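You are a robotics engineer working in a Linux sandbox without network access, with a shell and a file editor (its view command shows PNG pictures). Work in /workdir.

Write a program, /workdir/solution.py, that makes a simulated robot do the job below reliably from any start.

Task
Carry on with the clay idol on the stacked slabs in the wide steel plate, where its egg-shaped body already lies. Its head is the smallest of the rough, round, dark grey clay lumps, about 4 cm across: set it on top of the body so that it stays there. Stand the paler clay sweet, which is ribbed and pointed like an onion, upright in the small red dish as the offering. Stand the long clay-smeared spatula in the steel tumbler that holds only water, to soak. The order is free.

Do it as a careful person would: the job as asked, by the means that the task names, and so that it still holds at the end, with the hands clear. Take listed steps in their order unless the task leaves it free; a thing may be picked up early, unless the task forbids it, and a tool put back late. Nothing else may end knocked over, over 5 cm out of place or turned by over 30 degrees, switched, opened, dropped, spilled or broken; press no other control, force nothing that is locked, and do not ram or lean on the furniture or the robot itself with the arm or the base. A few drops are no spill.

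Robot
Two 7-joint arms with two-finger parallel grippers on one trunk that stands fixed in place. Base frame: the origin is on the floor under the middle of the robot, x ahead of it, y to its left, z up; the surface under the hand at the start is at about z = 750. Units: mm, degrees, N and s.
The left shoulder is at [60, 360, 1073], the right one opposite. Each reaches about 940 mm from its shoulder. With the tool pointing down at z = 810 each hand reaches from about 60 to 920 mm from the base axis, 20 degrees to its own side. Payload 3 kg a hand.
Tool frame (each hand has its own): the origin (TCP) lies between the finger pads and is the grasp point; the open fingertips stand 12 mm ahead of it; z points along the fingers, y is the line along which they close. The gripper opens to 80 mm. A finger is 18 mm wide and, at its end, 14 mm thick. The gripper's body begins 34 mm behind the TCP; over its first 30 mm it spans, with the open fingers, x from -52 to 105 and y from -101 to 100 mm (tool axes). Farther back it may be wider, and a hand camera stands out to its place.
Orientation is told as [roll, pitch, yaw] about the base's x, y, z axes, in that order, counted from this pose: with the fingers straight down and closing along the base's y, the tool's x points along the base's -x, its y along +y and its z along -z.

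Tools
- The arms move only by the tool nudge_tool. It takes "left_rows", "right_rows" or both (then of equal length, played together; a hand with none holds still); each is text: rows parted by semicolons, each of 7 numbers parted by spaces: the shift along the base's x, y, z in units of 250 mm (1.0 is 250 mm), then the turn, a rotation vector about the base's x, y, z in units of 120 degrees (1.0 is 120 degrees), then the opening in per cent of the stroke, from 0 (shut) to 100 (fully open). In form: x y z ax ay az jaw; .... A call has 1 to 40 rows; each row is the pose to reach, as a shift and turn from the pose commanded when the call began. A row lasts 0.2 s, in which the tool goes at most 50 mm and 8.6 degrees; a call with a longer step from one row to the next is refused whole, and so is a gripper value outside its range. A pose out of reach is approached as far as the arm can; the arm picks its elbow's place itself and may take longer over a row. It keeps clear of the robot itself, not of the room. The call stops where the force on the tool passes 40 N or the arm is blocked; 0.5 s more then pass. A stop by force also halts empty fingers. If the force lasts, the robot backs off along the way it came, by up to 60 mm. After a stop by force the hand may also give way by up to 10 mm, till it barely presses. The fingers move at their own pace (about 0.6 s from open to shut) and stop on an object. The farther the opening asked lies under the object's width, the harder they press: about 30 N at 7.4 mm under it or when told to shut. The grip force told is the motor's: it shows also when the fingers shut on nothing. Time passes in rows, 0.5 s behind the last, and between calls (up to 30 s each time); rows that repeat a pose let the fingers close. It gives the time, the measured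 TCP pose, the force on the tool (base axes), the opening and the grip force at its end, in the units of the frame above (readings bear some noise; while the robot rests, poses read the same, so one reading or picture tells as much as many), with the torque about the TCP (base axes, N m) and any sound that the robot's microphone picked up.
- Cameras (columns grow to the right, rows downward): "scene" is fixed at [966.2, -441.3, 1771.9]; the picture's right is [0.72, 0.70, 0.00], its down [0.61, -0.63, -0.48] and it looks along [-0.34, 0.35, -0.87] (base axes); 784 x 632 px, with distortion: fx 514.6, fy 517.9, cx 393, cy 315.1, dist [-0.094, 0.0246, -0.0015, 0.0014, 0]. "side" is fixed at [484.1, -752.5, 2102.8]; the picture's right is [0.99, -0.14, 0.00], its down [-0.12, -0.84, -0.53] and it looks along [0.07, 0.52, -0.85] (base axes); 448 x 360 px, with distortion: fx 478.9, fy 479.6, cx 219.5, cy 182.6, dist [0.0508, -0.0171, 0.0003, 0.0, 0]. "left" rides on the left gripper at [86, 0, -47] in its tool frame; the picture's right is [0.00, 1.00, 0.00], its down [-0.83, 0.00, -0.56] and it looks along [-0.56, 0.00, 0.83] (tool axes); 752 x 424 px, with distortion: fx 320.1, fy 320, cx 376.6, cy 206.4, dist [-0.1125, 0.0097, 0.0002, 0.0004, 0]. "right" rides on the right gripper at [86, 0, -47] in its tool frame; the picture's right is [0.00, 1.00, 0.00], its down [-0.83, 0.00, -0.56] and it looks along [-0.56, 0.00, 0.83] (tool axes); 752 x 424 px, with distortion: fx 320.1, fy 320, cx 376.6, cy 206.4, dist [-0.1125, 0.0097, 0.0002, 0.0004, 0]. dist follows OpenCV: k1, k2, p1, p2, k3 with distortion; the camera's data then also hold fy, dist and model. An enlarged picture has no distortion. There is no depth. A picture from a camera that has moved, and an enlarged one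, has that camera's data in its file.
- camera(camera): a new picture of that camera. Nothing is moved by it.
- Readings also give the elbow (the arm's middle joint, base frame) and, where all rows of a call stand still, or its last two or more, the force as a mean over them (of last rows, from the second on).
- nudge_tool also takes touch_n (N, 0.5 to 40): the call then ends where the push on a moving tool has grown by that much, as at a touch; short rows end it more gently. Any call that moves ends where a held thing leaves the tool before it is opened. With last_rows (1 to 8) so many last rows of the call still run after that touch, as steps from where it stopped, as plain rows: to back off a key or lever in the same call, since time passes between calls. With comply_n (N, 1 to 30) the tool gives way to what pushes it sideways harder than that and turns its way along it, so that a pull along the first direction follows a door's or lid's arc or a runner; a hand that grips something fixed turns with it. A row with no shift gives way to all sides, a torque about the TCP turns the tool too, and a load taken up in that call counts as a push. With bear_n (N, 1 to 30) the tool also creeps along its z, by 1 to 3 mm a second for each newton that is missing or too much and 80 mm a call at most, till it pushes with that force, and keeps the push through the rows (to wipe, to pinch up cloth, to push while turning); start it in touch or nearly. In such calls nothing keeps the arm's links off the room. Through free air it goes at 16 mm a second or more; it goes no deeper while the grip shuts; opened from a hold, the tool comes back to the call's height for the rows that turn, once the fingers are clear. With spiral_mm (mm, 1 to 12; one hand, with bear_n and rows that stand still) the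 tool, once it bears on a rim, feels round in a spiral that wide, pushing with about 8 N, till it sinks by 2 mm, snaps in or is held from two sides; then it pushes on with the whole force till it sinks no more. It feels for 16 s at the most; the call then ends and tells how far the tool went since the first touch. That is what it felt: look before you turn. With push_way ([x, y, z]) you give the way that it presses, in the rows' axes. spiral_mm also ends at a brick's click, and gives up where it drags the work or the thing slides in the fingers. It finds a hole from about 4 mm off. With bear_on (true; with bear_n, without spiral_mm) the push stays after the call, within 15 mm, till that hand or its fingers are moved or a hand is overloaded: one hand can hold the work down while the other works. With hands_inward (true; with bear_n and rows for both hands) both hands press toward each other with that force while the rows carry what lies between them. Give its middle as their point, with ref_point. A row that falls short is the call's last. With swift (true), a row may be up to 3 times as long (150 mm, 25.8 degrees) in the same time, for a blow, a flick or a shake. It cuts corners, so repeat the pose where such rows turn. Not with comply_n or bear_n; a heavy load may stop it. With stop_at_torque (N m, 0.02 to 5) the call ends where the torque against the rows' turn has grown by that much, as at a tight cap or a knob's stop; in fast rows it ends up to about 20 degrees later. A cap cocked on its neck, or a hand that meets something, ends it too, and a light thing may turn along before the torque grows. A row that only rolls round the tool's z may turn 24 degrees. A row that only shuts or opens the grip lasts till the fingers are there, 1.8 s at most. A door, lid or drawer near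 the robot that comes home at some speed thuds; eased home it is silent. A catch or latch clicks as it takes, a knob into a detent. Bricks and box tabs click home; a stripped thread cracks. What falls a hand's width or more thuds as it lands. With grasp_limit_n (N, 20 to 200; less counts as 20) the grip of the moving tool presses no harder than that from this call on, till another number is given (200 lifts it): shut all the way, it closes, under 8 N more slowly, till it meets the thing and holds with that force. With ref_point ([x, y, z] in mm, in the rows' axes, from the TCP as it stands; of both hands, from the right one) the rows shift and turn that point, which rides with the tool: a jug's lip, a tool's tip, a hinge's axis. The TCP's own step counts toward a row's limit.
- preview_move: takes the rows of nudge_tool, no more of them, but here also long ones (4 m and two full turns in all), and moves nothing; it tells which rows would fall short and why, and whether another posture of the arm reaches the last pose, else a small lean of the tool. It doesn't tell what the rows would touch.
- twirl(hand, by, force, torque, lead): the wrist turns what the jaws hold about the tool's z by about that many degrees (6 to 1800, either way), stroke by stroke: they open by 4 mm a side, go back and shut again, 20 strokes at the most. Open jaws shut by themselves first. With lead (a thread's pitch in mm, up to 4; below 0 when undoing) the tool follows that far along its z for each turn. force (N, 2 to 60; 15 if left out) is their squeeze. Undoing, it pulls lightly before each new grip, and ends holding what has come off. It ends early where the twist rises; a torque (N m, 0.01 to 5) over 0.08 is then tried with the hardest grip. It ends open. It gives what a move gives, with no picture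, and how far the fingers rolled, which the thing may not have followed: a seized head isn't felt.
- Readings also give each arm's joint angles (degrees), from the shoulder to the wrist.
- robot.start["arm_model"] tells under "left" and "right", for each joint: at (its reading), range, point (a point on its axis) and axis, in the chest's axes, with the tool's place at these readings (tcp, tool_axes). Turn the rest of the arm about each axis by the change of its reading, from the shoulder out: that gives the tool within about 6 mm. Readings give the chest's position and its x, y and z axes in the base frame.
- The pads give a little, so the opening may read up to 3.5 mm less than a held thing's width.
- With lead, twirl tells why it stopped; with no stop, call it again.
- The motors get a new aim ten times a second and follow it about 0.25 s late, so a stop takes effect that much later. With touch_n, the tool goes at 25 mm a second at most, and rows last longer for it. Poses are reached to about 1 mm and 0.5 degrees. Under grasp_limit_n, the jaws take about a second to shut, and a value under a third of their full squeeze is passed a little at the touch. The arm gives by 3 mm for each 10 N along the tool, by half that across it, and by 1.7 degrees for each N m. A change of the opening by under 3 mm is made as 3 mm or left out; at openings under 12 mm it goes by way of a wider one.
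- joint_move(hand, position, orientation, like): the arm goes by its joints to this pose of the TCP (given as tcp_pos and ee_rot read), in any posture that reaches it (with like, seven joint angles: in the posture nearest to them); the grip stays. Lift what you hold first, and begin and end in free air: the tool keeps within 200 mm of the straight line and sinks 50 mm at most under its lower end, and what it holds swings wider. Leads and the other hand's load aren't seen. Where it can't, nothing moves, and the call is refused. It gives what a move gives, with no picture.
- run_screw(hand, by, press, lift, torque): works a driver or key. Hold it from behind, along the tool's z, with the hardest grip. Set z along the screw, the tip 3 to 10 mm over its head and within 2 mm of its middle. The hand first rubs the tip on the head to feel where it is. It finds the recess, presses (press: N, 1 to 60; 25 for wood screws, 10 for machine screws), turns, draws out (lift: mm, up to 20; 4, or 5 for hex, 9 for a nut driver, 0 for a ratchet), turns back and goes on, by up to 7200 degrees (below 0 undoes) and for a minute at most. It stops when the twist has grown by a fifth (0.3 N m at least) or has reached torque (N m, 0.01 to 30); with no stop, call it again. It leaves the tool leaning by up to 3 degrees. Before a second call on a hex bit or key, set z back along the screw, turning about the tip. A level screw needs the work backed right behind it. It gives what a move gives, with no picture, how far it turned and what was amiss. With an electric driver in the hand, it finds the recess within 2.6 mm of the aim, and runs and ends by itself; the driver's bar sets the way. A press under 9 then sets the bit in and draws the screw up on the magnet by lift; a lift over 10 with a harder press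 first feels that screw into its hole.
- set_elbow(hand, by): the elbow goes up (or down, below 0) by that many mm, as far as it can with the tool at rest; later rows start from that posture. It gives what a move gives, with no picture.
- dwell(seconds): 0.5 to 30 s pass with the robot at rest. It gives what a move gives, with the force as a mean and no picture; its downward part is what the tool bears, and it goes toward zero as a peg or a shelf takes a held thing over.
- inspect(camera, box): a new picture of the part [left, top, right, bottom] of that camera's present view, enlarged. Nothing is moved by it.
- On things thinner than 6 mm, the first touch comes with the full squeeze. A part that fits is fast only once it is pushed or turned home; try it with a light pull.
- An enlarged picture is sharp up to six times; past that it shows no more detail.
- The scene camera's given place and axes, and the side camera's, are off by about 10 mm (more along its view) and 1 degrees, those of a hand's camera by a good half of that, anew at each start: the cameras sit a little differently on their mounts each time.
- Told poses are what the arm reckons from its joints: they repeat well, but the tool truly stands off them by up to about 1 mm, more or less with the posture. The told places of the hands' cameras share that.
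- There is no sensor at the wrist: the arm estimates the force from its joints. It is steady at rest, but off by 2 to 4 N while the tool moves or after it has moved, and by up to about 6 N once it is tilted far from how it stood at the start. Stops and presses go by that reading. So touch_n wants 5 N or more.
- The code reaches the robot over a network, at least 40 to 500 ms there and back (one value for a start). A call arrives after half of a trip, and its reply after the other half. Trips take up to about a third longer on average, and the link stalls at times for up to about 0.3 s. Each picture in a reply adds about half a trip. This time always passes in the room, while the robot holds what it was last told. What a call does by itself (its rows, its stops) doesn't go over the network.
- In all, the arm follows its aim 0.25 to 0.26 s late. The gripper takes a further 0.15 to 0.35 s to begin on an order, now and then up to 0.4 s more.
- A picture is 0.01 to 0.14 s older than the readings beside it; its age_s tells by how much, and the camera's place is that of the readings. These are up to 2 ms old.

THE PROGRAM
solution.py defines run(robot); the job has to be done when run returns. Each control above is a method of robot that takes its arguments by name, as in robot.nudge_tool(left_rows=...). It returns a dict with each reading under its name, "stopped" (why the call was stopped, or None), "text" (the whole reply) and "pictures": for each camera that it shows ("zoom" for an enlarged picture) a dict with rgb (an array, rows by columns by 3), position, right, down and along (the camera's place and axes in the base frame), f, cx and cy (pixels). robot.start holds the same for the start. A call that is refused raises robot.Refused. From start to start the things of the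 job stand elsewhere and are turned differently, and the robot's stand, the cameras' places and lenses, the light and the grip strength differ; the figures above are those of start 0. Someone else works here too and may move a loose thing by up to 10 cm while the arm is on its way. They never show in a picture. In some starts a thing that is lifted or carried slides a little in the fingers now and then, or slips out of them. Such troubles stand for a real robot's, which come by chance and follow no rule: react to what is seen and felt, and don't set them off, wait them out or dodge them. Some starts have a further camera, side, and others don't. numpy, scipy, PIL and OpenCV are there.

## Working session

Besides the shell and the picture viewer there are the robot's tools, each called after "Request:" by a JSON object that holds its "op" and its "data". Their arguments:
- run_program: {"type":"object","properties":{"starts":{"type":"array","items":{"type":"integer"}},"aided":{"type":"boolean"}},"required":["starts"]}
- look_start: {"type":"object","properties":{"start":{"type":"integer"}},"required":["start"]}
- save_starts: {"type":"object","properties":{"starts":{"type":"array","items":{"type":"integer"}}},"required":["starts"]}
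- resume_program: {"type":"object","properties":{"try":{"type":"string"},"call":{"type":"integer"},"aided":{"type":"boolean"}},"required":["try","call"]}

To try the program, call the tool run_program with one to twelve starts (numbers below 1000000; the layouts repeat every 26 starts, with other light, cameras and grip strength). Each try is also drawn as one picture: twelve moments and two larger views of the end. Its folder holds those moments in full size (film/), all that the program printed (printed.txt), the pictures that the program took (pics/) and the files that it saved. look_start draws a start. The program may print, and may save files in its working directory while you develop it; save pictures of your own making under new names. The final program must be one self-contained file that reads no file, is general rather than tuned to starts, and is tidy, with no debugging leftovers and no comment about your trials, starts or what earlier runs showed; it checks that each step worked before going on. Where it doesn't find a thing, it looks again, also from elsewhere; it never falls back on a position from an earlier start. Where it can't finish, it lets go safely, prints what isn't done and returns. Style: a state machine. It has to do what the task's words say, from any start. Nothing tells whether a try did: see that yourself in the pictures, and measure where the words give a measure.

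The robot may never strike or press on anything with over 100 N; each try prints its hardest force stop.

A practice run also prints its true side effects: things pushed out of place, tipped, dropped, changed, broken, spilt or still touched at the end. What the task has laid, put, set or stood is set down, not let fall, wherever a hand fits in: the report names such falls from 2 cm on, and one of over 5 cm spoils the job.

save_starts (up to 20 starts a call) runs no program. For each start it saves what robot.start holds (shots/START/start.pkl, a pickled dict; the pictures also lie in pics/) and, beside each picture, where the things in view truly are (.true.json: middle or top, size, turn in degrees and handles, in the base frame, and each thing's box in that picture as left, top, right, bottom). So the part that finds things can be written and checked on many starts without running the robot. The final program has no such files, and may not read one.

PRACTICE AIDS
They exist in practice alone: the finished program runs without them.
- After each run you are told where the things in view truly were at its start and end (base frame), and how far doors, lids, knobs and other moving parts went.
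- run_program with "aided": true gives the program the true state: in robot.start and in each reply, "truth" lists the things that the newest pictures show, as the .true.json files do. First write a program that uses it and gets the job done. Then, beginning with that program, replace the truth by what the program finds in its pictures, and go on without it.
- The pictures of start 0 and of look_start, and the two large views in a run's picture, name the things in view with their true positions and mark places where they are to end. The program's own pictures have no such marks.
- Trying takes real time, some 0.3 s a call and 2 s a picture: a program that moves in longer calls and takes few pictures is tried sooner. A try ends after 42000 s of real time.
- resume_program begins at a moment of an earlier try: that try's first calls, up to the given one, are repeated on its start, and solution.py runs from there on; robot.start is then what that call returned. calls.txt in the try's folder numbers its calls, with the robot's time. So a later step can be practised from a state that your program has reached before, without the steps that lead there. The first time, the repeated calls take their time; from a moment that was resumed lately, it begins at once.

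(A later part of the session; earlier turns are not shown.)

```bash
cd /workdir; cat > my/summ2.py <<'E'
import pickle, json, glob, numpy as np, sys
for s in range(int(sys.argv[1]),int(sys.argv[2])):
    d=pickle.load(open(f'shots/{s}/start.pkl','rb'))
    T={}
    for f in glob.glob(f'shots/{s}/pics/*.true.json'):
        for t in json.load(open(f))['things']: T[t['name']]=t
    def c(n):
        t=T.get(n)
        if t is None: return '-'
        p=t.get('centre',t.get('top'))
        return '%d,%d'%(p[0],p[1])+(',y%d'%t['yaw'] if n=='clay spatula' else '')
    print(s,len(d['pictures']), 'lump',c('small stock lump'),'ball',c('clay ball'),'modak',c('dry clay modak'),'spat',c('clay spatula'),'tumb',c('rinsing tumbler'),'dish',c('red diya'), 'cam',d['pictures']['scene']['position'].astype(int))
E
python3 my/summ2.py 0 40
python3 - <<'E'
import cv2, numpy as np
for k in range(3):
    ims=[cv2.imread(f'/workdir/shots/{s}/pics/000_scene.png') for s in range(1+k*4,5+k*4)]
    print([i.shape for i in ims])
    ims=[cv2.resize(i,(784,632)) for i in ims]
    cv2.imwrite(f'/workdir/my/m{k}.png',np.vstack([np.hstack(ims[:2]),np.hstack(ims[2:])]))
E
```

```text
0 4 lump 445,-70 ball 730,6 modak 360,118 spat 410,381,y133 tumb 468,-138 dish 379,-317 cam [ 966 -441 1771]
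1 4 lump 445,-20 ball 730,56 modak 350,-45 spat 349,208,y-95 tumb 408,-139 dish 487,-474 cam [1017 -644 1620]
2 4 lump 445,-70 ball 730,6 modak 406,103 spat 340,412,y-128 tumb 375,-152 dish 400,-456 cam [ 540 -867 1508]
3 4 lump 445,30 ball 730,106 modak 491,106 spat 411,398,y147 tumb 419,-204 dish 406,-360 cam [ 935 -880 1879]
4 4 lump 395,-70 ball 680,6 modak 455,96 spat 279,169,y104 tumb 407,-264 dish 366,-562 cam [1036 -688 1589]
5 4 lump 445,-20 ball 730,56 modak 360,130 spat 484,283,y-90 tumb 388,-95 dish 470,-356 cam [  291 -1091  1703]
6 4 lump 445,-70 ball 730,6 modak 279,-15 spat 447,397,y146 tumb 299,-345 dish 494,-397 cam [ 767 -769 1597]
7 4 lump 445,-70 ball 730,6 modak 364,281 spat 467,386,y72 tumb 295,-66 dish 481,-225 cam [ 628 -880 2022]
8 4 lump 395,-20 ball 680,56 modak 392,38 spat 448,488,y-110 tumb 383,-99 dish 428,-433 cam [1060 -288 1777]
9 4 lump 395,-20 ball 680,56 modak 344,276 spat 397,477,y97 tumb 304,-22 dish 331,-155 cam [ 935 -374 1772]
10 4 lump 445,30 ball 730,106 modak 288,193 spat 444,421,y-18 tumb 366,-70 dish 422,-448 cam [1098   37 1827]
11 4 lump 445,-70 ball 730,6 modak 352,108 spat 417,299,y141 tumb 495,-137 dish 390,-527 cam [  306 -1387  2154]
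12 4 lump 445,-70 ball 730,6 modak 284,-116 spat 469,200,y-110 tumb 382,21 dish 466,-318 cam [ 798 -851 1470]
13 4 lump 445,-70 ball 730,6 modak 367,284 spat 473,278,y104 tumb 416,-176 dish 421,-417 cam [ 965 -762 1461]
14 4 lump 445,-70 ball 730,6 modak 344,196 spat 490,309,y-179 tumb 452,-232 dish 481,-379 cam [ 959 -472 1741]
15 4 lump 445,30 ball 730,106 modak 310,251 spat 401,514,y-101 tumb 292,-234 dish 418,-254 cam [ 228 -753 1473]
16 4 lump 395,-20 ball 680,56 modak 367,206 spat 300,483,y-49 tumb 273,-13 dish 393,-407 cam [1039 -105 1801]
17 4 lump 445,30 ball 730,106 modak 429,112 spat 491,415,y-102 tumb 342,72 dish 312,-290 cam [ 500 -787 1527]
18 4 lump 445,-70 ball 730,6 modak 325,224 spat 454,339,y49 tumb 431,-2 dish 449,-487 cam [  552 -1168  1707]
19 4 lump 445,-70 ball 730,6 modak 464,78 spat 471,301,y-76 tumb 354,-26 dish 407,-480 cam [  36 -769 1454]
20 4 lump 445,-70 ball 730,6 modak 497,246 spat 337,237,y169 tumb 460,3 dish 397,-313 cam [1108 -633 1484]
21 4 lump 445,-70 ball 730,6 modak 307,186 spat 354,365,y-155 tumb 379,-68 dish 391,-183 cam [ 389 -854 1521]
22 4 lump 395,-20 ball 680,56 modak 289,108 spat 276,251,y107 tumb 342,-149 dish 357,-429 cam [ 467 -911 1459]
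23 4 lump 445,-20 ball 730,56 modak 315,72 spat 435,288,y-27 tumb 354,-358 dish 290,-162 cam [  303 -1064  1814]
24 4 lump 445,-70 ball 730,6 modak 306,169 spat 336,401,y-143 tumb 332,-124 dish 416,-300 cam [ 181 -807 1504]
25 4 lump 395,-20 ball 680,56 modak 374,196 spat 434,412,y-39 tumb 399,-185 dish 425,-471 cam [ 376 -761 1623]
26 4 lump 445,-70 ball 730,6 modak 360,118 spat 410,381,y133 tumb 468,-138 dish 379,-317 cam [ 306 -792 1539]
27 4 lump 445,-20 ball 730,56 modak 350,-45 spat 349,208,y-95 tumb 408,-139 dish 487,-474 cam [ 305 -808 1572]
28 4 lump 445,-70 ball 730,6 modak 406,103 spat 340,412,y-128 tumb 375,-152 dish 400,-456 cam [ 965 -758 1500]
29 4 lump 445,30 ball 730,106 modak 491,106 spat 411,398,y147 tumb 419,-204 dish 406,-360 cam [  277 -1349  2001]
30 4 lump 395,-70 ball 680,6 modak 455,96 spat 279,169,y104 tumb 407,-264 dish 366,-562 cam [1058 -388 1759]
31 4 lump 445,-20 ball 730,56 modak 360,130 spat 484,283,y-90 tumb 388,-95 dish 470,-356 cam [1058  304 1746]
32 4 lump 445,-70 ball 730,6 modak 279,-15 spat 447,397,y146 tumb 299,-345 dish 494,-397 cam [ 896 -794 1484]
33 4 lump 445,-70 ball 730,6 modak 364,281 spat 467,386,y72 tumb 295,-66 dish 481,-225 cam [1099 -188 1805]
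34 4 lump 395,-20 ball 680,56 modak 392,38 spat 448,488,y-110 tumb 383,-99 dish 428,-433 cam [ 926 -419 1789]
35 4 lump 395,-20 ball 680,56 modak 344,276 spat 397,477,y97 tumb 304,-22 dish 331,-155 cam [ 407 -737 1581]
36 4 lump 445,30 ball 730,106 modak 288,193 spat 444,421,y-18 tumb 366,-70 dish 422,-448 cam [ 554 -839 1607]
37 4 lump 445,-70 ball 730,6 modak 352,108 spat 417,299,y141 tumb 495,-137 dish 390,-527 cam [  681 -1194  1764]
38 4 lump 445,-70 ball 730,6 modak 284,-116 spat 469,200,y-110 tumb 382,21 dish 466,-318 cam [1081 -658 1501]
39 4 lump 445,-70 ball 730,6 modak 367,284 spat 473,278,y104 tumb 416,-176 dish 421,-417 cam [ 857 -543 1742]
[(632, 784, 3), (632, 784, 3), (632, 784, 3), (632, 784, 3)]
[(632, 784, 3), (632, 784, 3), (632, 784, 3), (632, 784, 3)]
[(632, 784, 3), (632, 784, 3), (632, 784, 3), (632, 784, 3)]
```

View /workdir/my/m0.png

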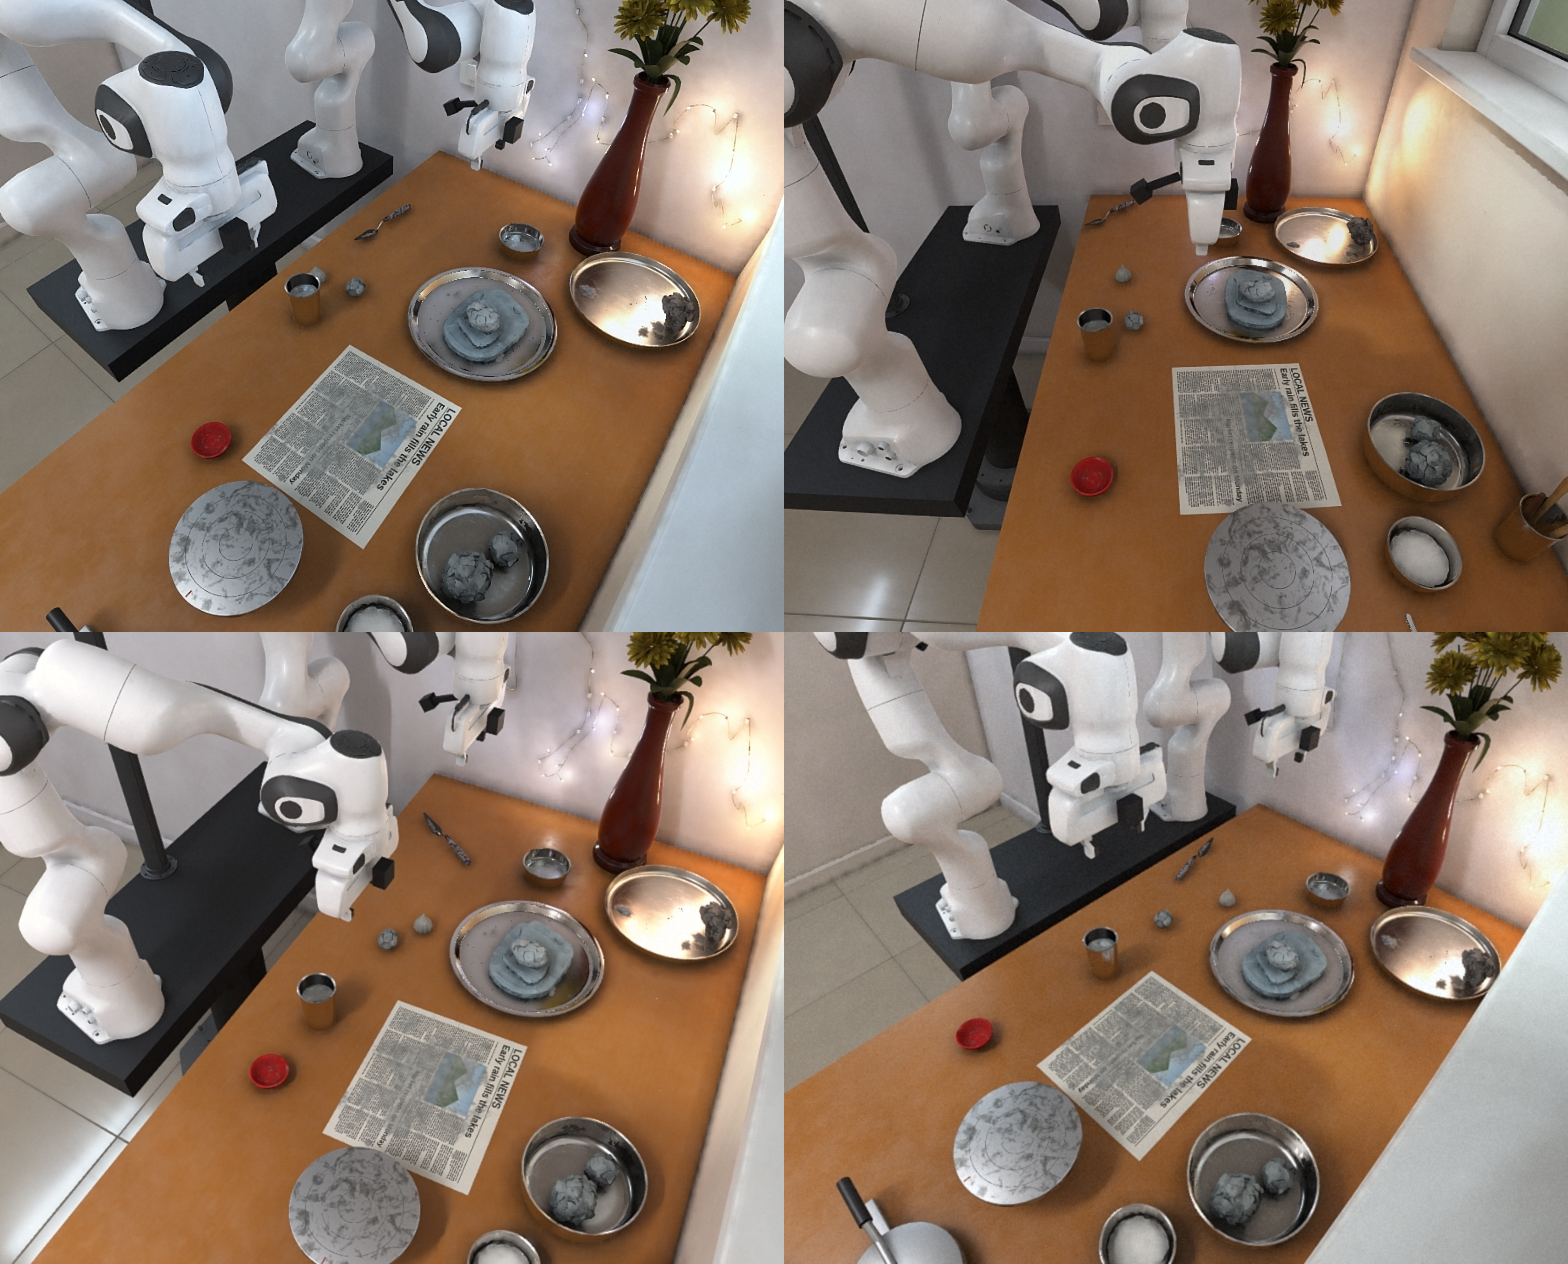

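View /workdir/my/m1.png

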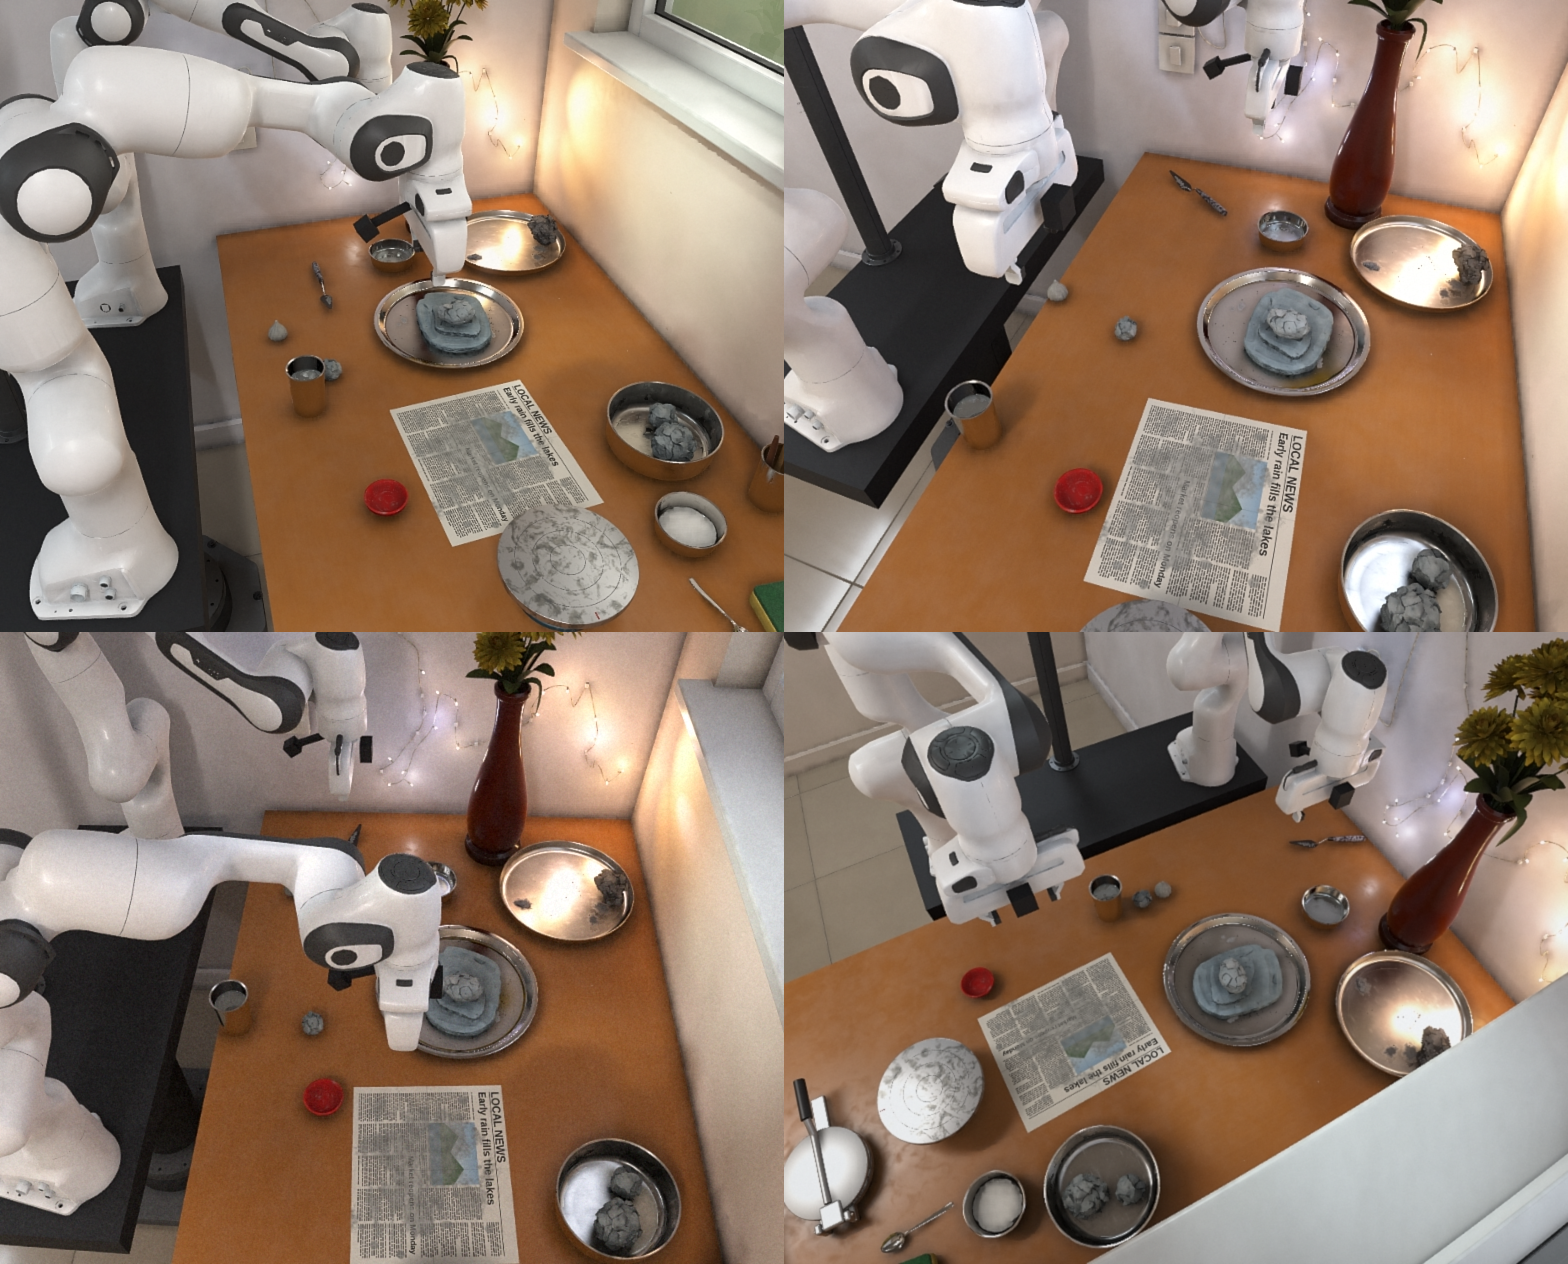

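```bash
cd /workdir; cat > my/lib0.py <<'E'
import numpy as np, pickle, time
from scipy.spatial.transform import Rotation as Rot
R0=np.diag([-1.,1.,-1.])
def rpy(r,p,y): return Rot.from_euler('xyz',[r,p,y],degrees=True).as_matrix()@R0
class Bot:
    def __init__(s,robot):
        s.r=robot; s.last=robot.start; s.jaw={'left':robot.start['left_width']/.8,'right':robot.start['right_width']/.8}; s.truth={}; s.note(robot.start); s.log=[]
    def note(s,r):
        if 'left_tcp_pos' in r: s.last=r
        t=r.get('truth')
        if t:
            for x in (t['things'] if isinstance(t,dict) else t): s.truth[x['name']]=x
        return r
    def pose(s,h): return np.array(s.last[h+'_tcp_pos'],float), rpy(*s.last[h+'_ee_rot'])
    def move(s,h,p=None,R=None,jaw=None,step=45,astep=8,hold=0,**kw):
        p0,Ra=s.pose(h)
        p=p0 if p is None else np.array(p,float); R=Ra if R is None else R
        if jaw is not None: s.jaw[h]=jaw
        d=p-p0; w=Rot.from_matrix(R@Ra.T).as_rotvec(degrees=True)
        n=max(1,int(np.ceil(max(np.linalg.norm(d)/step,np.linalg.norm(w)/astep))))
        n=min(n,40-hold)
        rows=[]
        for i in list(range(1,n+1))+[n]*hold:
            rows.append(' '.join('%.5f'%v for v in [*(d*i/n/250),*(w*i/n/120),min(100,s.jaw[h])]))
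        r=s.note(s.r.nudge_tool(**{h+'_rows':'; '.join(rows)},**kw))
        print('move',h,np.round(p,1),'->',r[h+'_tcp_pos'],r[h+'_ee_rot'],'F',r[h+'_contact_force'],'w',r[h+'_width'],r[h+'_grip_force'],r['stopped'],list(r.get('pictures',{})))
        return r
    def cam(s,c): return s.note(s.r.camera(camera=c))
    def zoom(s,c,box): return s.note(s.r.inspect(camera=c,box=[int(v) for v in box]))
def proj(pic,P):
    d=np.array(P,float)-pic['position']; x,y,z=d@pic['right'],d@pic['down'],d@pic['along']
    x/=z;y/=z;k=pic.get('dist',[0]*5);r2=x*x+y*y;g=1+k[0]*r2+k[1]*r2*r2
    return np.array([pic['cx']+pic['f']*x*g,pic['cy']+pic.get('fy',pic['f'])*y*g])
E
cat > my/e1.py <<'E'
def run(robot):
    b=Bot(robot)
    print(type(robot.start['truth']), list(b.truth))
    T=b.truth
    def view(h,name,dz,yaws=(0,),pitch=0,box=70):
        c=np.array(T[name].get('centre',T[name].get('top')))
        for yw in yaws:
            R=rpy(0,pitch,yw)
            cam=R@np.array([86,0,-47.]); al=R@np.array([-.56,0,.83])
            p=c-al*dz-cam
            r=b.move(h,p,R)
            r=b.cam(h); pic=r['pictures'][h]
            u=proj(pic,c)
            z=b.zoom(h,[u[0]-box,u[1]-box*.75,u[0]+box,u[1]+box*.75])
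            print({k:(v if k!='rgb' else v.shape) for k,v in z['pictures']['zoom'].items()})
        return r
    r=view('left','clay spatula',260,yaws=(0,),box=150)
    print(r['text'])
    view('left','dry clay modak',200,yaws=(-30,),box=60)
    b.move('left',[450,300,1050],rpy(0,0,0))
    view('right','clay ball',200,yaws=(0,60),box=90)
    view('right','small stock lump',250,yaws=(0,),box=50)
    view('right','rinsing tumbler',280,yaws=(0,),box=100)
    view('right','red lamp dish',250,yaws=(0,),box=70)
    r=b.cam('scene'); pic=r['pictures']['scene']
    u=proj(pic,b.pose('right')[0]+[0,0,50])
    b.zoom('scene',[u[0]-100,u[1]-80,u[0]+100,u[1]+80])
    r=b.cam('side'); pic=r['pictures']['side']
    u=proj(pic,b.pose('right')[0]+[0,0,50])
    b.zoom('side',[u[0]-80,u[1]-60,u[0]+80,u[1]+60])
E
cat my/lib0.py my/e1.py > solution.py
```

```text
(no output)
```

Request:
{"op": "run_program", "data": {"starts": [0], "aided": true}}

```text
start 0: the program ran to its end; ended at 15 s after 26 calls; force stops 0; side effects: none; picture: runs/003_start0/film.png
truly, at the start (base frame, mm): small stock lump middle [445.0, -70.0, 766.0]; clay ball middle [730.0, 6.0, 797.0]; dry clay modak middle [360.0, 118.0, 772.0], turned 121.0 degrees; red diya top [379.0, -317.0, 756.0], turned 121.0 degrees; clay spatula middle [410.0, 381.0, 765.0], turned 133.0 degrees; rinsing tumbler middle [468.0, -138.0, 799.0], turned -2.0 degrees; yellow flower bunch middle [809.0, 421.0, 1105.0], turned -90.0 degrees; small steel bowl middle [668.0, 298.0, 768.0], turned -90.0 degrees; string lights lead middle [428.0, 535.0, 1170.0]; tall vase middle [809.0, 438.0, 963.0], turned -90.0 degrees; newspaper sheet middle [675.0, -345.0, 750.0], its own corners [[532.0, -192.0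, 750.0], [549.0, -512.0, 751.0], [818.0, -498.0, 750.0], [801.0, -178.0, 751.0]], 100% lying open; red lamp dish middle [379.0, -317.0, 762.0], turned 121.0 degrees; socket switch middle [350.0, 533.0, 1022.0], turned to 8.0 degrees (shut -8.0, open 8.0); small clay slab middle [730.0, 6.0, 774.0]; large clay slab middle [732.0, 24.0, 761.0]; wide steel plate middle [721.0, 26.0, 759.0], turned -90.0 degrees
truly, at the end (base frame, mm): small stock lump middle [445.0, -70.0, 766.0]; clay ball middle [730.0, 6.0, 797.0]; dry clay modak middle [360.0, 118.0, 772.0], turned 121.0 degrees; red diya top [379.0, -317.0, 756.0], turned 121.0 degrees; clay spatula middle [410.0, 381.0, 765.0], turned 133.0 degrees; rinsing tumbler middle [468.0, -138.0, 799.0], turned -2.0 degrees; red lamp dish middle [379.0, -317.0, 762.0], turned 121.0 degrees; socket switch middle [350.0, 533.0, 1022.0], turned to 8.0 degrees (shut -8.0, open 8.0); string lights plug middle [350.0, 535.0, 1110.0], turned 0.0 degrees; string lights lead middle [428.0, 535.0, 1170.0]; small steel bowl middle [668.0, 298.0, 768.0], turned -90.0 degrees; newspaper sheet middle [675.0, -345.0, 750.0], its own corners [[532.0, -192.0, 750.0], [549.0, -512.0, 751.0], [818.0, -498.0, 750.0], [801.0, -178.0, 751.0]], 100% lying open; left table drawer middle [470.0, 90.0, 646.0], slid to 0.0 (shut 0.0, open 320.0)
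truly, parts that move: socket switch turns from -8 (shut) to 8 (open) degrees: 8 at the start, 8 to 8 on the way, 8 at the end; left table drawer slides from 0 (shut) to 320 (open) mm: 0 at the start, 0 to 0 on the way, 0 at the end
m was blocked (forearm on something outside); the commanded pose is now the measured one []
{'position': array([264.5, 357. , 976.1]), 'right': array([0.0568, 0.9984, 0.0057]), 'down': array([ 0.8262, -0.0502,  0.5611]), 'along': array([ 0.5605, -0.0272, -0.8278]), 'f': 1230.4, 'cx': 1680.0, 'cy': 353.6, 'age_s': 0.026, 'rgb': (421, 752, 3)}
move left [ 450.  300. 1050.] -> [350.5, 352.5, 930.3] [0.4, 0.0, -3.0] F [1.4, 0.6, -0.3] w 80.0 0.1 stopped in row 2 (left hand): the arm was blocked; the commanded pose is now the measured one []
move right [704.   6. 916.] -> [703.5, 6.3, 916.2] [-0.1, 0.2, -0.1] F [0.6, 0.2, -0.5] w 80.0 0.1 None []
{'position': array([618.1,   6.7, 963.6]), 'right': array([ 1.4e-03,  1.0e+00, -5.0e-04]), 'down': array([ 8.285e-01, -8.000e-04,  5.601e-01]), 'along': array([ 0.5601, -0.0012, -0.8285]), 'f': 982.9, 'cx': 381.2, 'cy': 216.3, 'age_s': 0.039, 'rgb': (421, 752, 3)}
move right [717.  -16.5 916. ] -> [717.7, -16.4, 916.0] [-0.1, 0.0, 60.3] F [0.1, 0.2, -0.3] w 80.0 0.0 None []
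{'position': array([675.4, -90.6, 963.3]), 'right': array([-0.8669,  0.4984, -0.0016]), 'down': array([0.4112, 0.717 , 0.5628]), 'along': array([ 0.2816,  0.4872, -0.8266]), 'f': 982.9, 'cx': 371.7, 'cy': 222.6, 'age_s': 0.028, 'rgb': (421, 752, 3)}
move right [391.  -70.  926.5] -> [390.8, -70.3, 925.9] [0.1, -0.4, -0.2] F [1.1, -0.1, -0.8] w 80.0 0.1 None []
{'position': array([305.1, -69.7, 973. ]), 'right': array([0.0031, 1.    , 0.0022]), 'down': array([ 0.8245, -0.0038,  0.5657]), 'along': array([ 0.5657,  0.    , -0.8245]), 'f': 1788.2, 'cx': 379.4, 'cy': 226.6, 'age_s': 0.023, 'rgb': (421, 752, 3)}
move right [ 397.2 -138.   984.4] -> [396.5, -138.3, 984.7] [0.4, 0.2, 0.0] F [0.8, 0.0, -0.3] w 80.0 0.0 None []
{'position': array([ 311.4, -138.2, 1032.6]), 'right': array([0.0013, 1.    , 0.0063]), 'down': array([ 0.8298, -0.0047,  0.558 ]), 'along': array([ 0.5581,  0.0045, -0.8298]), 'f': 881.3, 'cx': 380.7, 'cy': 211.3, 'age_s': 0.04, 'rgb': (421, 752, 3)}
move right [ 325.  -317.   922.5] -> [337.3, -285.1, 935.6] [0.3, -0.1, 0.0] F [-0.1, 0.6, -0.7] w 80.0 0.0 stopped in row 5 (left hand): the arm was blocked (forearm on something outside); the commanded pose is now the measured one []
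{'position': array([ 252.1, -284.7,  983. ]), 'right': array([1.0e-04, 1.0e+00, 5.9e-03]), 'down': array([ 0.8264, -0.0035,  0.563 ]), 'along': array([ 0.563 ,  0.0048, -0.8264]), 'f': 1257.0, 'cx': 547.7, 'cy': 310.5, 'age_s': 0.053, 'rgb': (421, 752, 3)}
```

```bash
cd /workdir; ls runs/003_start0 runs/003_start0/*/ | head -70; head -40 runs/003_start0/printed.txt | cut -c1-400; cat runs/003_start0/calls.txt | cut -c1-150 | head
```

```text
runs/003_start0:
calls.txt
film
film.png
pics
printed.txt
solution.py

runs/003_start0/film/:
00_0s.png
01_0s.png
02_7s.png
03_7s.png
04_7s.png
05_13s.png
06_13s.png
07_15s.png
08_15s.png
09_15s.png
10_15s.png
11_15s.png

runs/003_start0/pics/:
000_left.json
000_left.png
000_right.json
000_right.png
000_scene.json
000_scene.png
000_side.json
000_side.png
002_left.json
002_left.png
003_zoom.json
003_zoom.png
005_left.json
005_left.png
006_zoom.json
006_zoom.png
010_right.json
010_right.png
011_zoom.json
011_zoom.png
013_right.json
013_right.png
014_zoom.json
014_zoom.png
016_right.json
016_right.png
017_zoom.json
017_zoom.png
020_right.json
020_right.png
021_zoom.json
021_zoom.png
023_right.json
023_right.png
024_zoom.json
024_zoom.png
025_scene.json
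025_scene.png
026_zoom.json
026_zoom.png
027_side.json
027_side.png
028_zoom.json
028_zoom.png
<class 'list'> ['small stock lump', 'clay ball', 'dry clay modak', 'red diya', 'clay spatula', 'rinsing tumbler', 'yellow flower bunch', 'small steel bowl', 'string lights lead', 'tall vase', 'newspaper sheet', 'red lamp dish', 'socket switch', 'small clay slab', 'large clay slab', 'wide steel plate']
move left [350.4 381.  933.8] -> [350.2, 380.5, 933.6] [-0.1, -0.1, 0.0] F [-1.0, 0.5, 0.0] w 80.0 0.1 None []
{'position': array([265.3, 379.7, 980.7]), 'right': array([6.e-04, 1.e+00, 2.e-04]), 'down': array([ 8.274e-01, -5.000e-04,  5.617e-01]), 'along': array([ 5.617e-01, -2.000e-04, -8.274e-01]), 'f': 573.8, 'cx': 373.3, 'cy': 215.9, 'age_s': 0.03, 'rgb': (421, 752, 3)}
taken
move left [337.5 131.  891. ] -> [349.3, 353.1, 928.8] [0.3, 0.0, -3.2] F [0.1, 0.3, -0.3] w 80.0 0.0 stopped in row 2 (left hand): the arm was blocked (forearm on something outside); the commanded pose is now the measured one []
{'position': array([264.5, 357. , 976.1]), 'right': array([0.0568, 0.9984, 0.0057]), 'down': array([ 0.8262, -0.0502,  0.5611]), 'along': array([ 0.5605, -0.0272, -0.8278]), 'f': 1230.4, 'cx': 1680.0, 'cy': 353.6, 'age_s': 0.026, 'rgb': (421, 752, 3)}
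move left [ 450.  300. 1050.] -> [350.5, 352.5, 930.3] [0.4, 0.0, -3.0] F [1.4, 0.6, -0.3] w 80.0 0.1 stopped in row 2 (left hand): the arm was blocked; the commanded pose is now the measured one []
move right [704.   6. 916.] -> [703.5, 6.3, 916.2] [-0.1, 0.2, -0.1] F [0.6, 0.2, -0.5] w 80.0 0.1 None []
{'position': array([618.1,   6.7, 963.6]), 'right': array([ 1.4e-03,  1.0e+00, -5.0e-04]), 'down': array([ 8.285e-01, -8.000e-04,  5.601e-01]), 'along': array([ 0.5601, -0.0012, -0.8285]), 'f': 982.9, 'cx': 381.2, 'cy': 216.3, 'age_s': 0.039, 'rgb': (421, 752, 3)}
move right [717.  -16.5 916. ] -> [717.7, -16.4, 916.0] [-0.1, 0.0, 60.3] F [0.1, 0.2, -0.3] w 80.0 0.0 None []
{'position': array([675.4, -90.6, 963.3]), 'right': array([-0.8669,  0.4984, -0.0016]), 'down': array([0.4112, 0.717 , 0.5628]), 'along': array([ 0.2816,  0.4872, -0.8266]), 'f': 982.9, 'cx': 371.7, 'cy': 222.6, 'age_s': 0.028, 'rgb': (421, 752, 3)}
move right [391.  -70.  926.5] -> [390.8, -70.3, 925.9] [0.1, -0.4, -0.2] F [1.1, -0.1, -0.8] w 80.0 0.1 None []
{'position': array([305.1, -69.7, 973. ]), 'right': array([0.0031, 1.    , 0.0022]), 'down': array([ 0.8245, -0.0038,  0.5657]), 'along': array([ 0.5657,  0.    , -0.8245]), 'f': 1788.2, 'cx': 379.4, 'cy': 226.6, 'age_s': 0.023, 'rgb': (421, 752, 3)}
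move right [ 397.2 -138.   984.4] -> [396.5, -138.3, 984.7] [0.4, 0.2, 0.0] F [0.8, 0.0, -0.3] w 80.0 0.0 None []
{'position': array([ 311.4, -138.2, 1032.6]), 'right': array([0.0013, 1.    , 0.0063]), 'down': array([ 0.8298, -0.0047,  0.558 ]), 'along': array([ 0.5581,  0.0045, -0.8298]), 'f': 881.3, 'cx': 380.7, 'cy': 211.3, 'age_s': 0.04, 'rgb': (421, 752, 3)}
move right [ 325.  -317.   922.5] -> [337.3, -285.1, 935.6] [0.3, -0.1, 0.0] F [-0.1, 0.6, -0.7] w 80.0 0.0 stopped in row 5 (left hand): the arm was blocked (forearm on something outside); the commanded pose is now the measured one []
{'position': array([ 252.1, -284.7,  983. ]), 'right': array([1.0e-04, 1.0e+00, 5.9e-03]), 'down': array([ 0.8264, -0.0035,  0.563 ]), 'along': array([ 0.563 ,  0.0048, -0.8264]), 'f': 1257.0, 'cx': 547.7, 'cy': 310.5, 'age_s': 0.053, 'rgb': (421, 752, 3)}
1 2.4 s nudge_tool
2 2.4 s camera
3 2.5 s inspect
4 3.7 s nudge_tool
5 3.7 s camera
6 3.8 s inspect
7 4.7 s nudge_tool
8 6.8 s nudge_tool
9 6.9 s camera
10 7.0 s inspect
```

View /workdir/runs/003_start0/film.png

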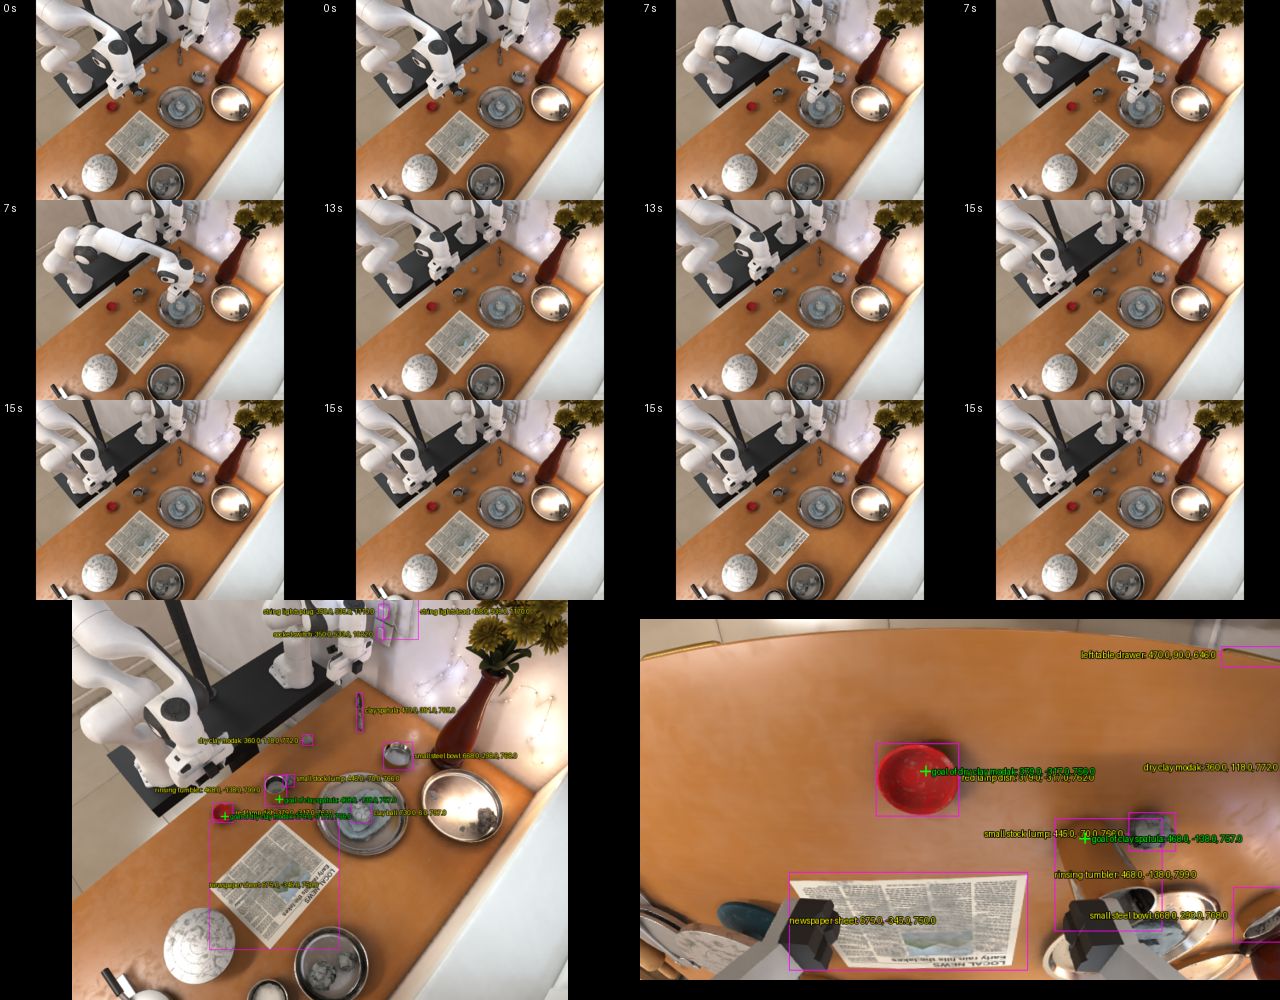

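```bash
cd /workdir; cat > my/mont.py <<'E'
import cv2, numpy as np, sys
out=sys.argv[1]; cols=int(sys.argv[2]); W=int(sys.argv[3])
ims=[]
for f in sys.argv[4:]:
    i=cv2.imread(f); i=cv2.resize(i,(W,int(i.shape[0]*W/i.shape[1])),interpolation=cv2.INTER_AREA if i.shape[1]>W else cv2.INTER_CUBIC)
    cv2.putText(i,f.split('/')[-1][:-4],(3,14),0,.45,(0,255,255),1); ims.append(i)
H=max(i.shape[0] for i in ims)
ims=[np.pad(i,((0,H-i.shape[0]),(0,0),(0,0))) for i in ims]
while len(ims)%cols: ims.append(np.zeros_like(ims[0]))
cv2.imwrite(out,np.vstack([np.hstack(ims[k:k+cols]) for k in range(0,len(ims),cols)]))
E
P=runs/003_start0/pics; python3 my/mont.py my/a.png 2 752 $P/002_left.png $P/003_zoom.png $P/011_zoom.png $P/014_zoom.png $P/017_zoom.png $P/021_zoom.png
```

```text
(no output)
```

View /workdir/my/a.png

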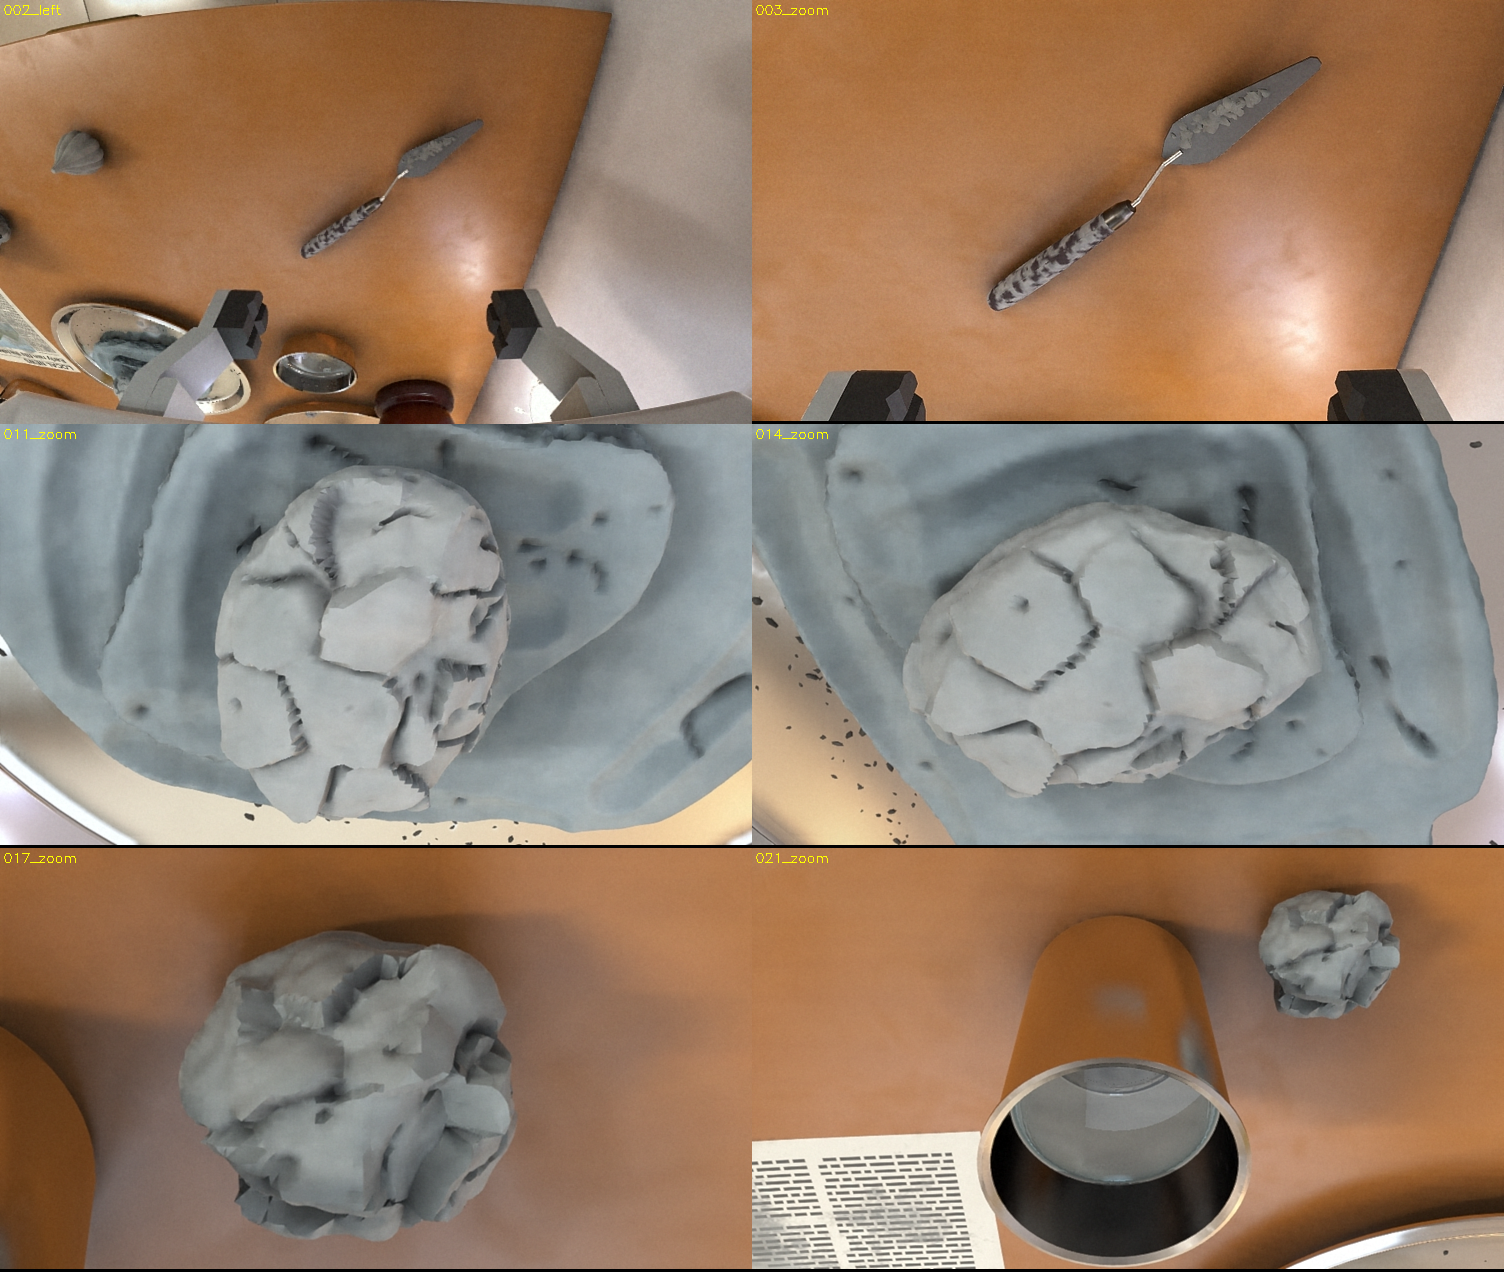

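```bash
cd /workdir; P=runs/003_start0/pics; python3 my/mont.py my/a.png 2 600 $P/026_zoom.png $P/028_zoom.png $P/024_zoom.png $P/025_scene.png; python3 - <<'E'
import json,glob
seen={}
for s in range(40):
    for f in glob.glob(f'/workdir/shots/{s}/pics/*.true.json'):
        for t in json.load(open(f))['things']:
            if t['name'] not in seen: seen[t['name']]=1; print(s,{k:v for k,v in t.items() if k not in('box','own_corners')})
E
```

```text
0 {'name': 'small stock lump', 'centre': [445.0, -70.0, 766.0], 'corners': [[465.0, -82.0, 771.0], [456.0, -50.0, 769.0], [425.0, -56.0, 766.0], [438.0, -91.0, 772.0]], 'top_z': 785.0}
0 {'name': 'clay ball', 'centre': [730.0, 6.0, 797.0], 'corners': [[760.0, 19.0, 794.0], [700.0, 28.0, 794.0], [697.0, -6.0, 799.0], [766.0, -12.0, 799.0]], 'top_z': 817.0}
0 {'name': 'dry clay modak', 'centre': [360.0, 118.0, 772.0], 'size': [39.0, 39.0, 45.0], 'yaw': 121.0, 'tilt': 0, 'foot_top_z': [750.0, 795.0]}
0 {'name': 'red diya', 'top': [379.0, -317.0, 756.0], 'size': [35.0, 35.0], 'yaw': 121.0}
0 {'name': 'clay spatula', 'centre': [410.0, 381.0, 765.0], 'size': [207.0, 27.0, 40.0], 'yaw': 133.0, 'tilt': 13, 'foot_top_z': [723.0, 807.0]}
0 {'name': 'rinsing tumbler', 'centre': [468.0, -138.0, 799.0], 'size': [70.0, 68.0, 98.0], 'yaw': -2.0, 'tilt': 0, 'foot_top_z': [750.0, 848.0]}
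0 {'name': 'yellow flower bunch', 'centre': [809.0, 421.0, 1105.0], 'size': [203.0, 241.0, 686.0], 'yaw': -90.0, 'tilt': 1, 'foot_top_z': [761.0, 1449.0]}
0 {'name': 'small steel bowl', 'centre': [668.0, 298.0, 768.0], 'size': [108.0, 105.0, 37.0], 'yaw': -90.0, 'tilt': 0, 'foot_top_z': [750.0, 787.0]}
0 {'name': 'string lights lead', 'centre': [428.0, 535.0, 1170.0], 'corners': [[463.0, 548.0, 1060.0], [463.0, 548.0, 1051.0], [348.0, 522.0, 1146.0], [348.0, 522.0, 1146.0]], 'top_z': 1365.0}
0 {'name': 'tall vase', 'centre': [809.0, 438.0, 963.0], 'size': [132.0, 132.0, 427.0], 'yaw': -90.0, 'tilt': 0, 'foot_top_z': [750.0, 1177.0]}
0 {'name': 'newspaper sheet', 'centre': [675.0, -345.0, 750.0], 'corners': [[818.0, -498.0, 750.0], [801.0, -178.0, 751.0], [532.0, -192.0, 750.0], [549.0, -512.0, 751.0]], 'top_z': 752.0, 'lies_open': 1.0}
0 {'name': 'red lamp dish', 'centre': [379.0, -317.0, 762.0], 'size': [72.0, 68.0, 24.0], 'yaw': 121.0, 'tilt': 0, 'foot_top_z': [750.0, 774.0]}
0 {'name': 'socket switch', 'centre': [350.0, 533.0, 1022.0], 'handles': [[350.0, 528.0, 1034.0]], 'moves': 'turns', 'axis': [1.0, 0.0, 0.0], 'pivot': [350.0, 535.0, 1022.0], 'now': 8.0, 'shut_open': [-8.0, 8.0]}
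0 {'name': 'small clay slab', 'centre': [730.0, 6.0, 774.0], 'corners': [[771.0, 30.0, 779.0], [700.0, 66.0, 777.0], [684.0, -15.0, 778.0], [754.0, -52.0, 775.0]], 'top_z': 782.0}
0 {'name': 'large clay slab', 'centre': [732.0, 24.0, 761.0], 'corners': [[801.0, 91.0, 758.0], [697.0, 124.0, 758.0], [670.0, -50.0, 762.0], [768.0, -70.0, 758.0]], 'top_z': 770.0}
0 {'name': 'wide steel plate', 'centre': [721.0, 26.0, 759.0], 'size': [320.0, 320.0, 19.0], 'yaw': -90.0, 'tilt': 0, 'foot_top_z': [750.0, 769.0]}
1 {'name': 'clay scrap', 'centre': [868.0, 309.0, 757.0], 'corners': [[884.0, 304.0, 756.0], [858.0, 319.0, 756.0], [851.0, 310.0, 757.0], [880.0, 300.0, 756.0]], 'top_z': 763.0}
1 {'name': 'wheel head', 'centre': [680.0, -575.0, 815.0], 'handles': [[580.0, -575.0, 815.0]], 'moves': 'turns', 'axis': [0.0, 0.0, 1.0], 'pivot': [680.0, -575.0, 809.0], 'now': 0.0, 'shut_open': [0.0, 360.0]}
2 {'name': 'string lights plug', 'centre': [350.0, 535.0, 1110.0], 'size': [30.0, 36.0, 43.0], 'yaw': 0.0, 'tilt': 90, 'foot_top_z': [1092.0, 1128.0]}
22 {'name': 'banding wheel', 'centre': [630.0, -575.0, 773.0], 'size': [140.0, 140.0, 46.0], 'yaw': -90.0, 'tilt': 0, 'foot_top_z': [750.0, 796.0]}
36 {'name': 'left table drawer', 'centre': [470.0, 190.0, 646.0], 'handles': [[262.0, 190.0, 665.0]], 'moves': 'slides', 'axis': [-1.0, 0.0, 0.0], 'now': 0.0, 'shut_open': [0.0, 320.0]}
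```

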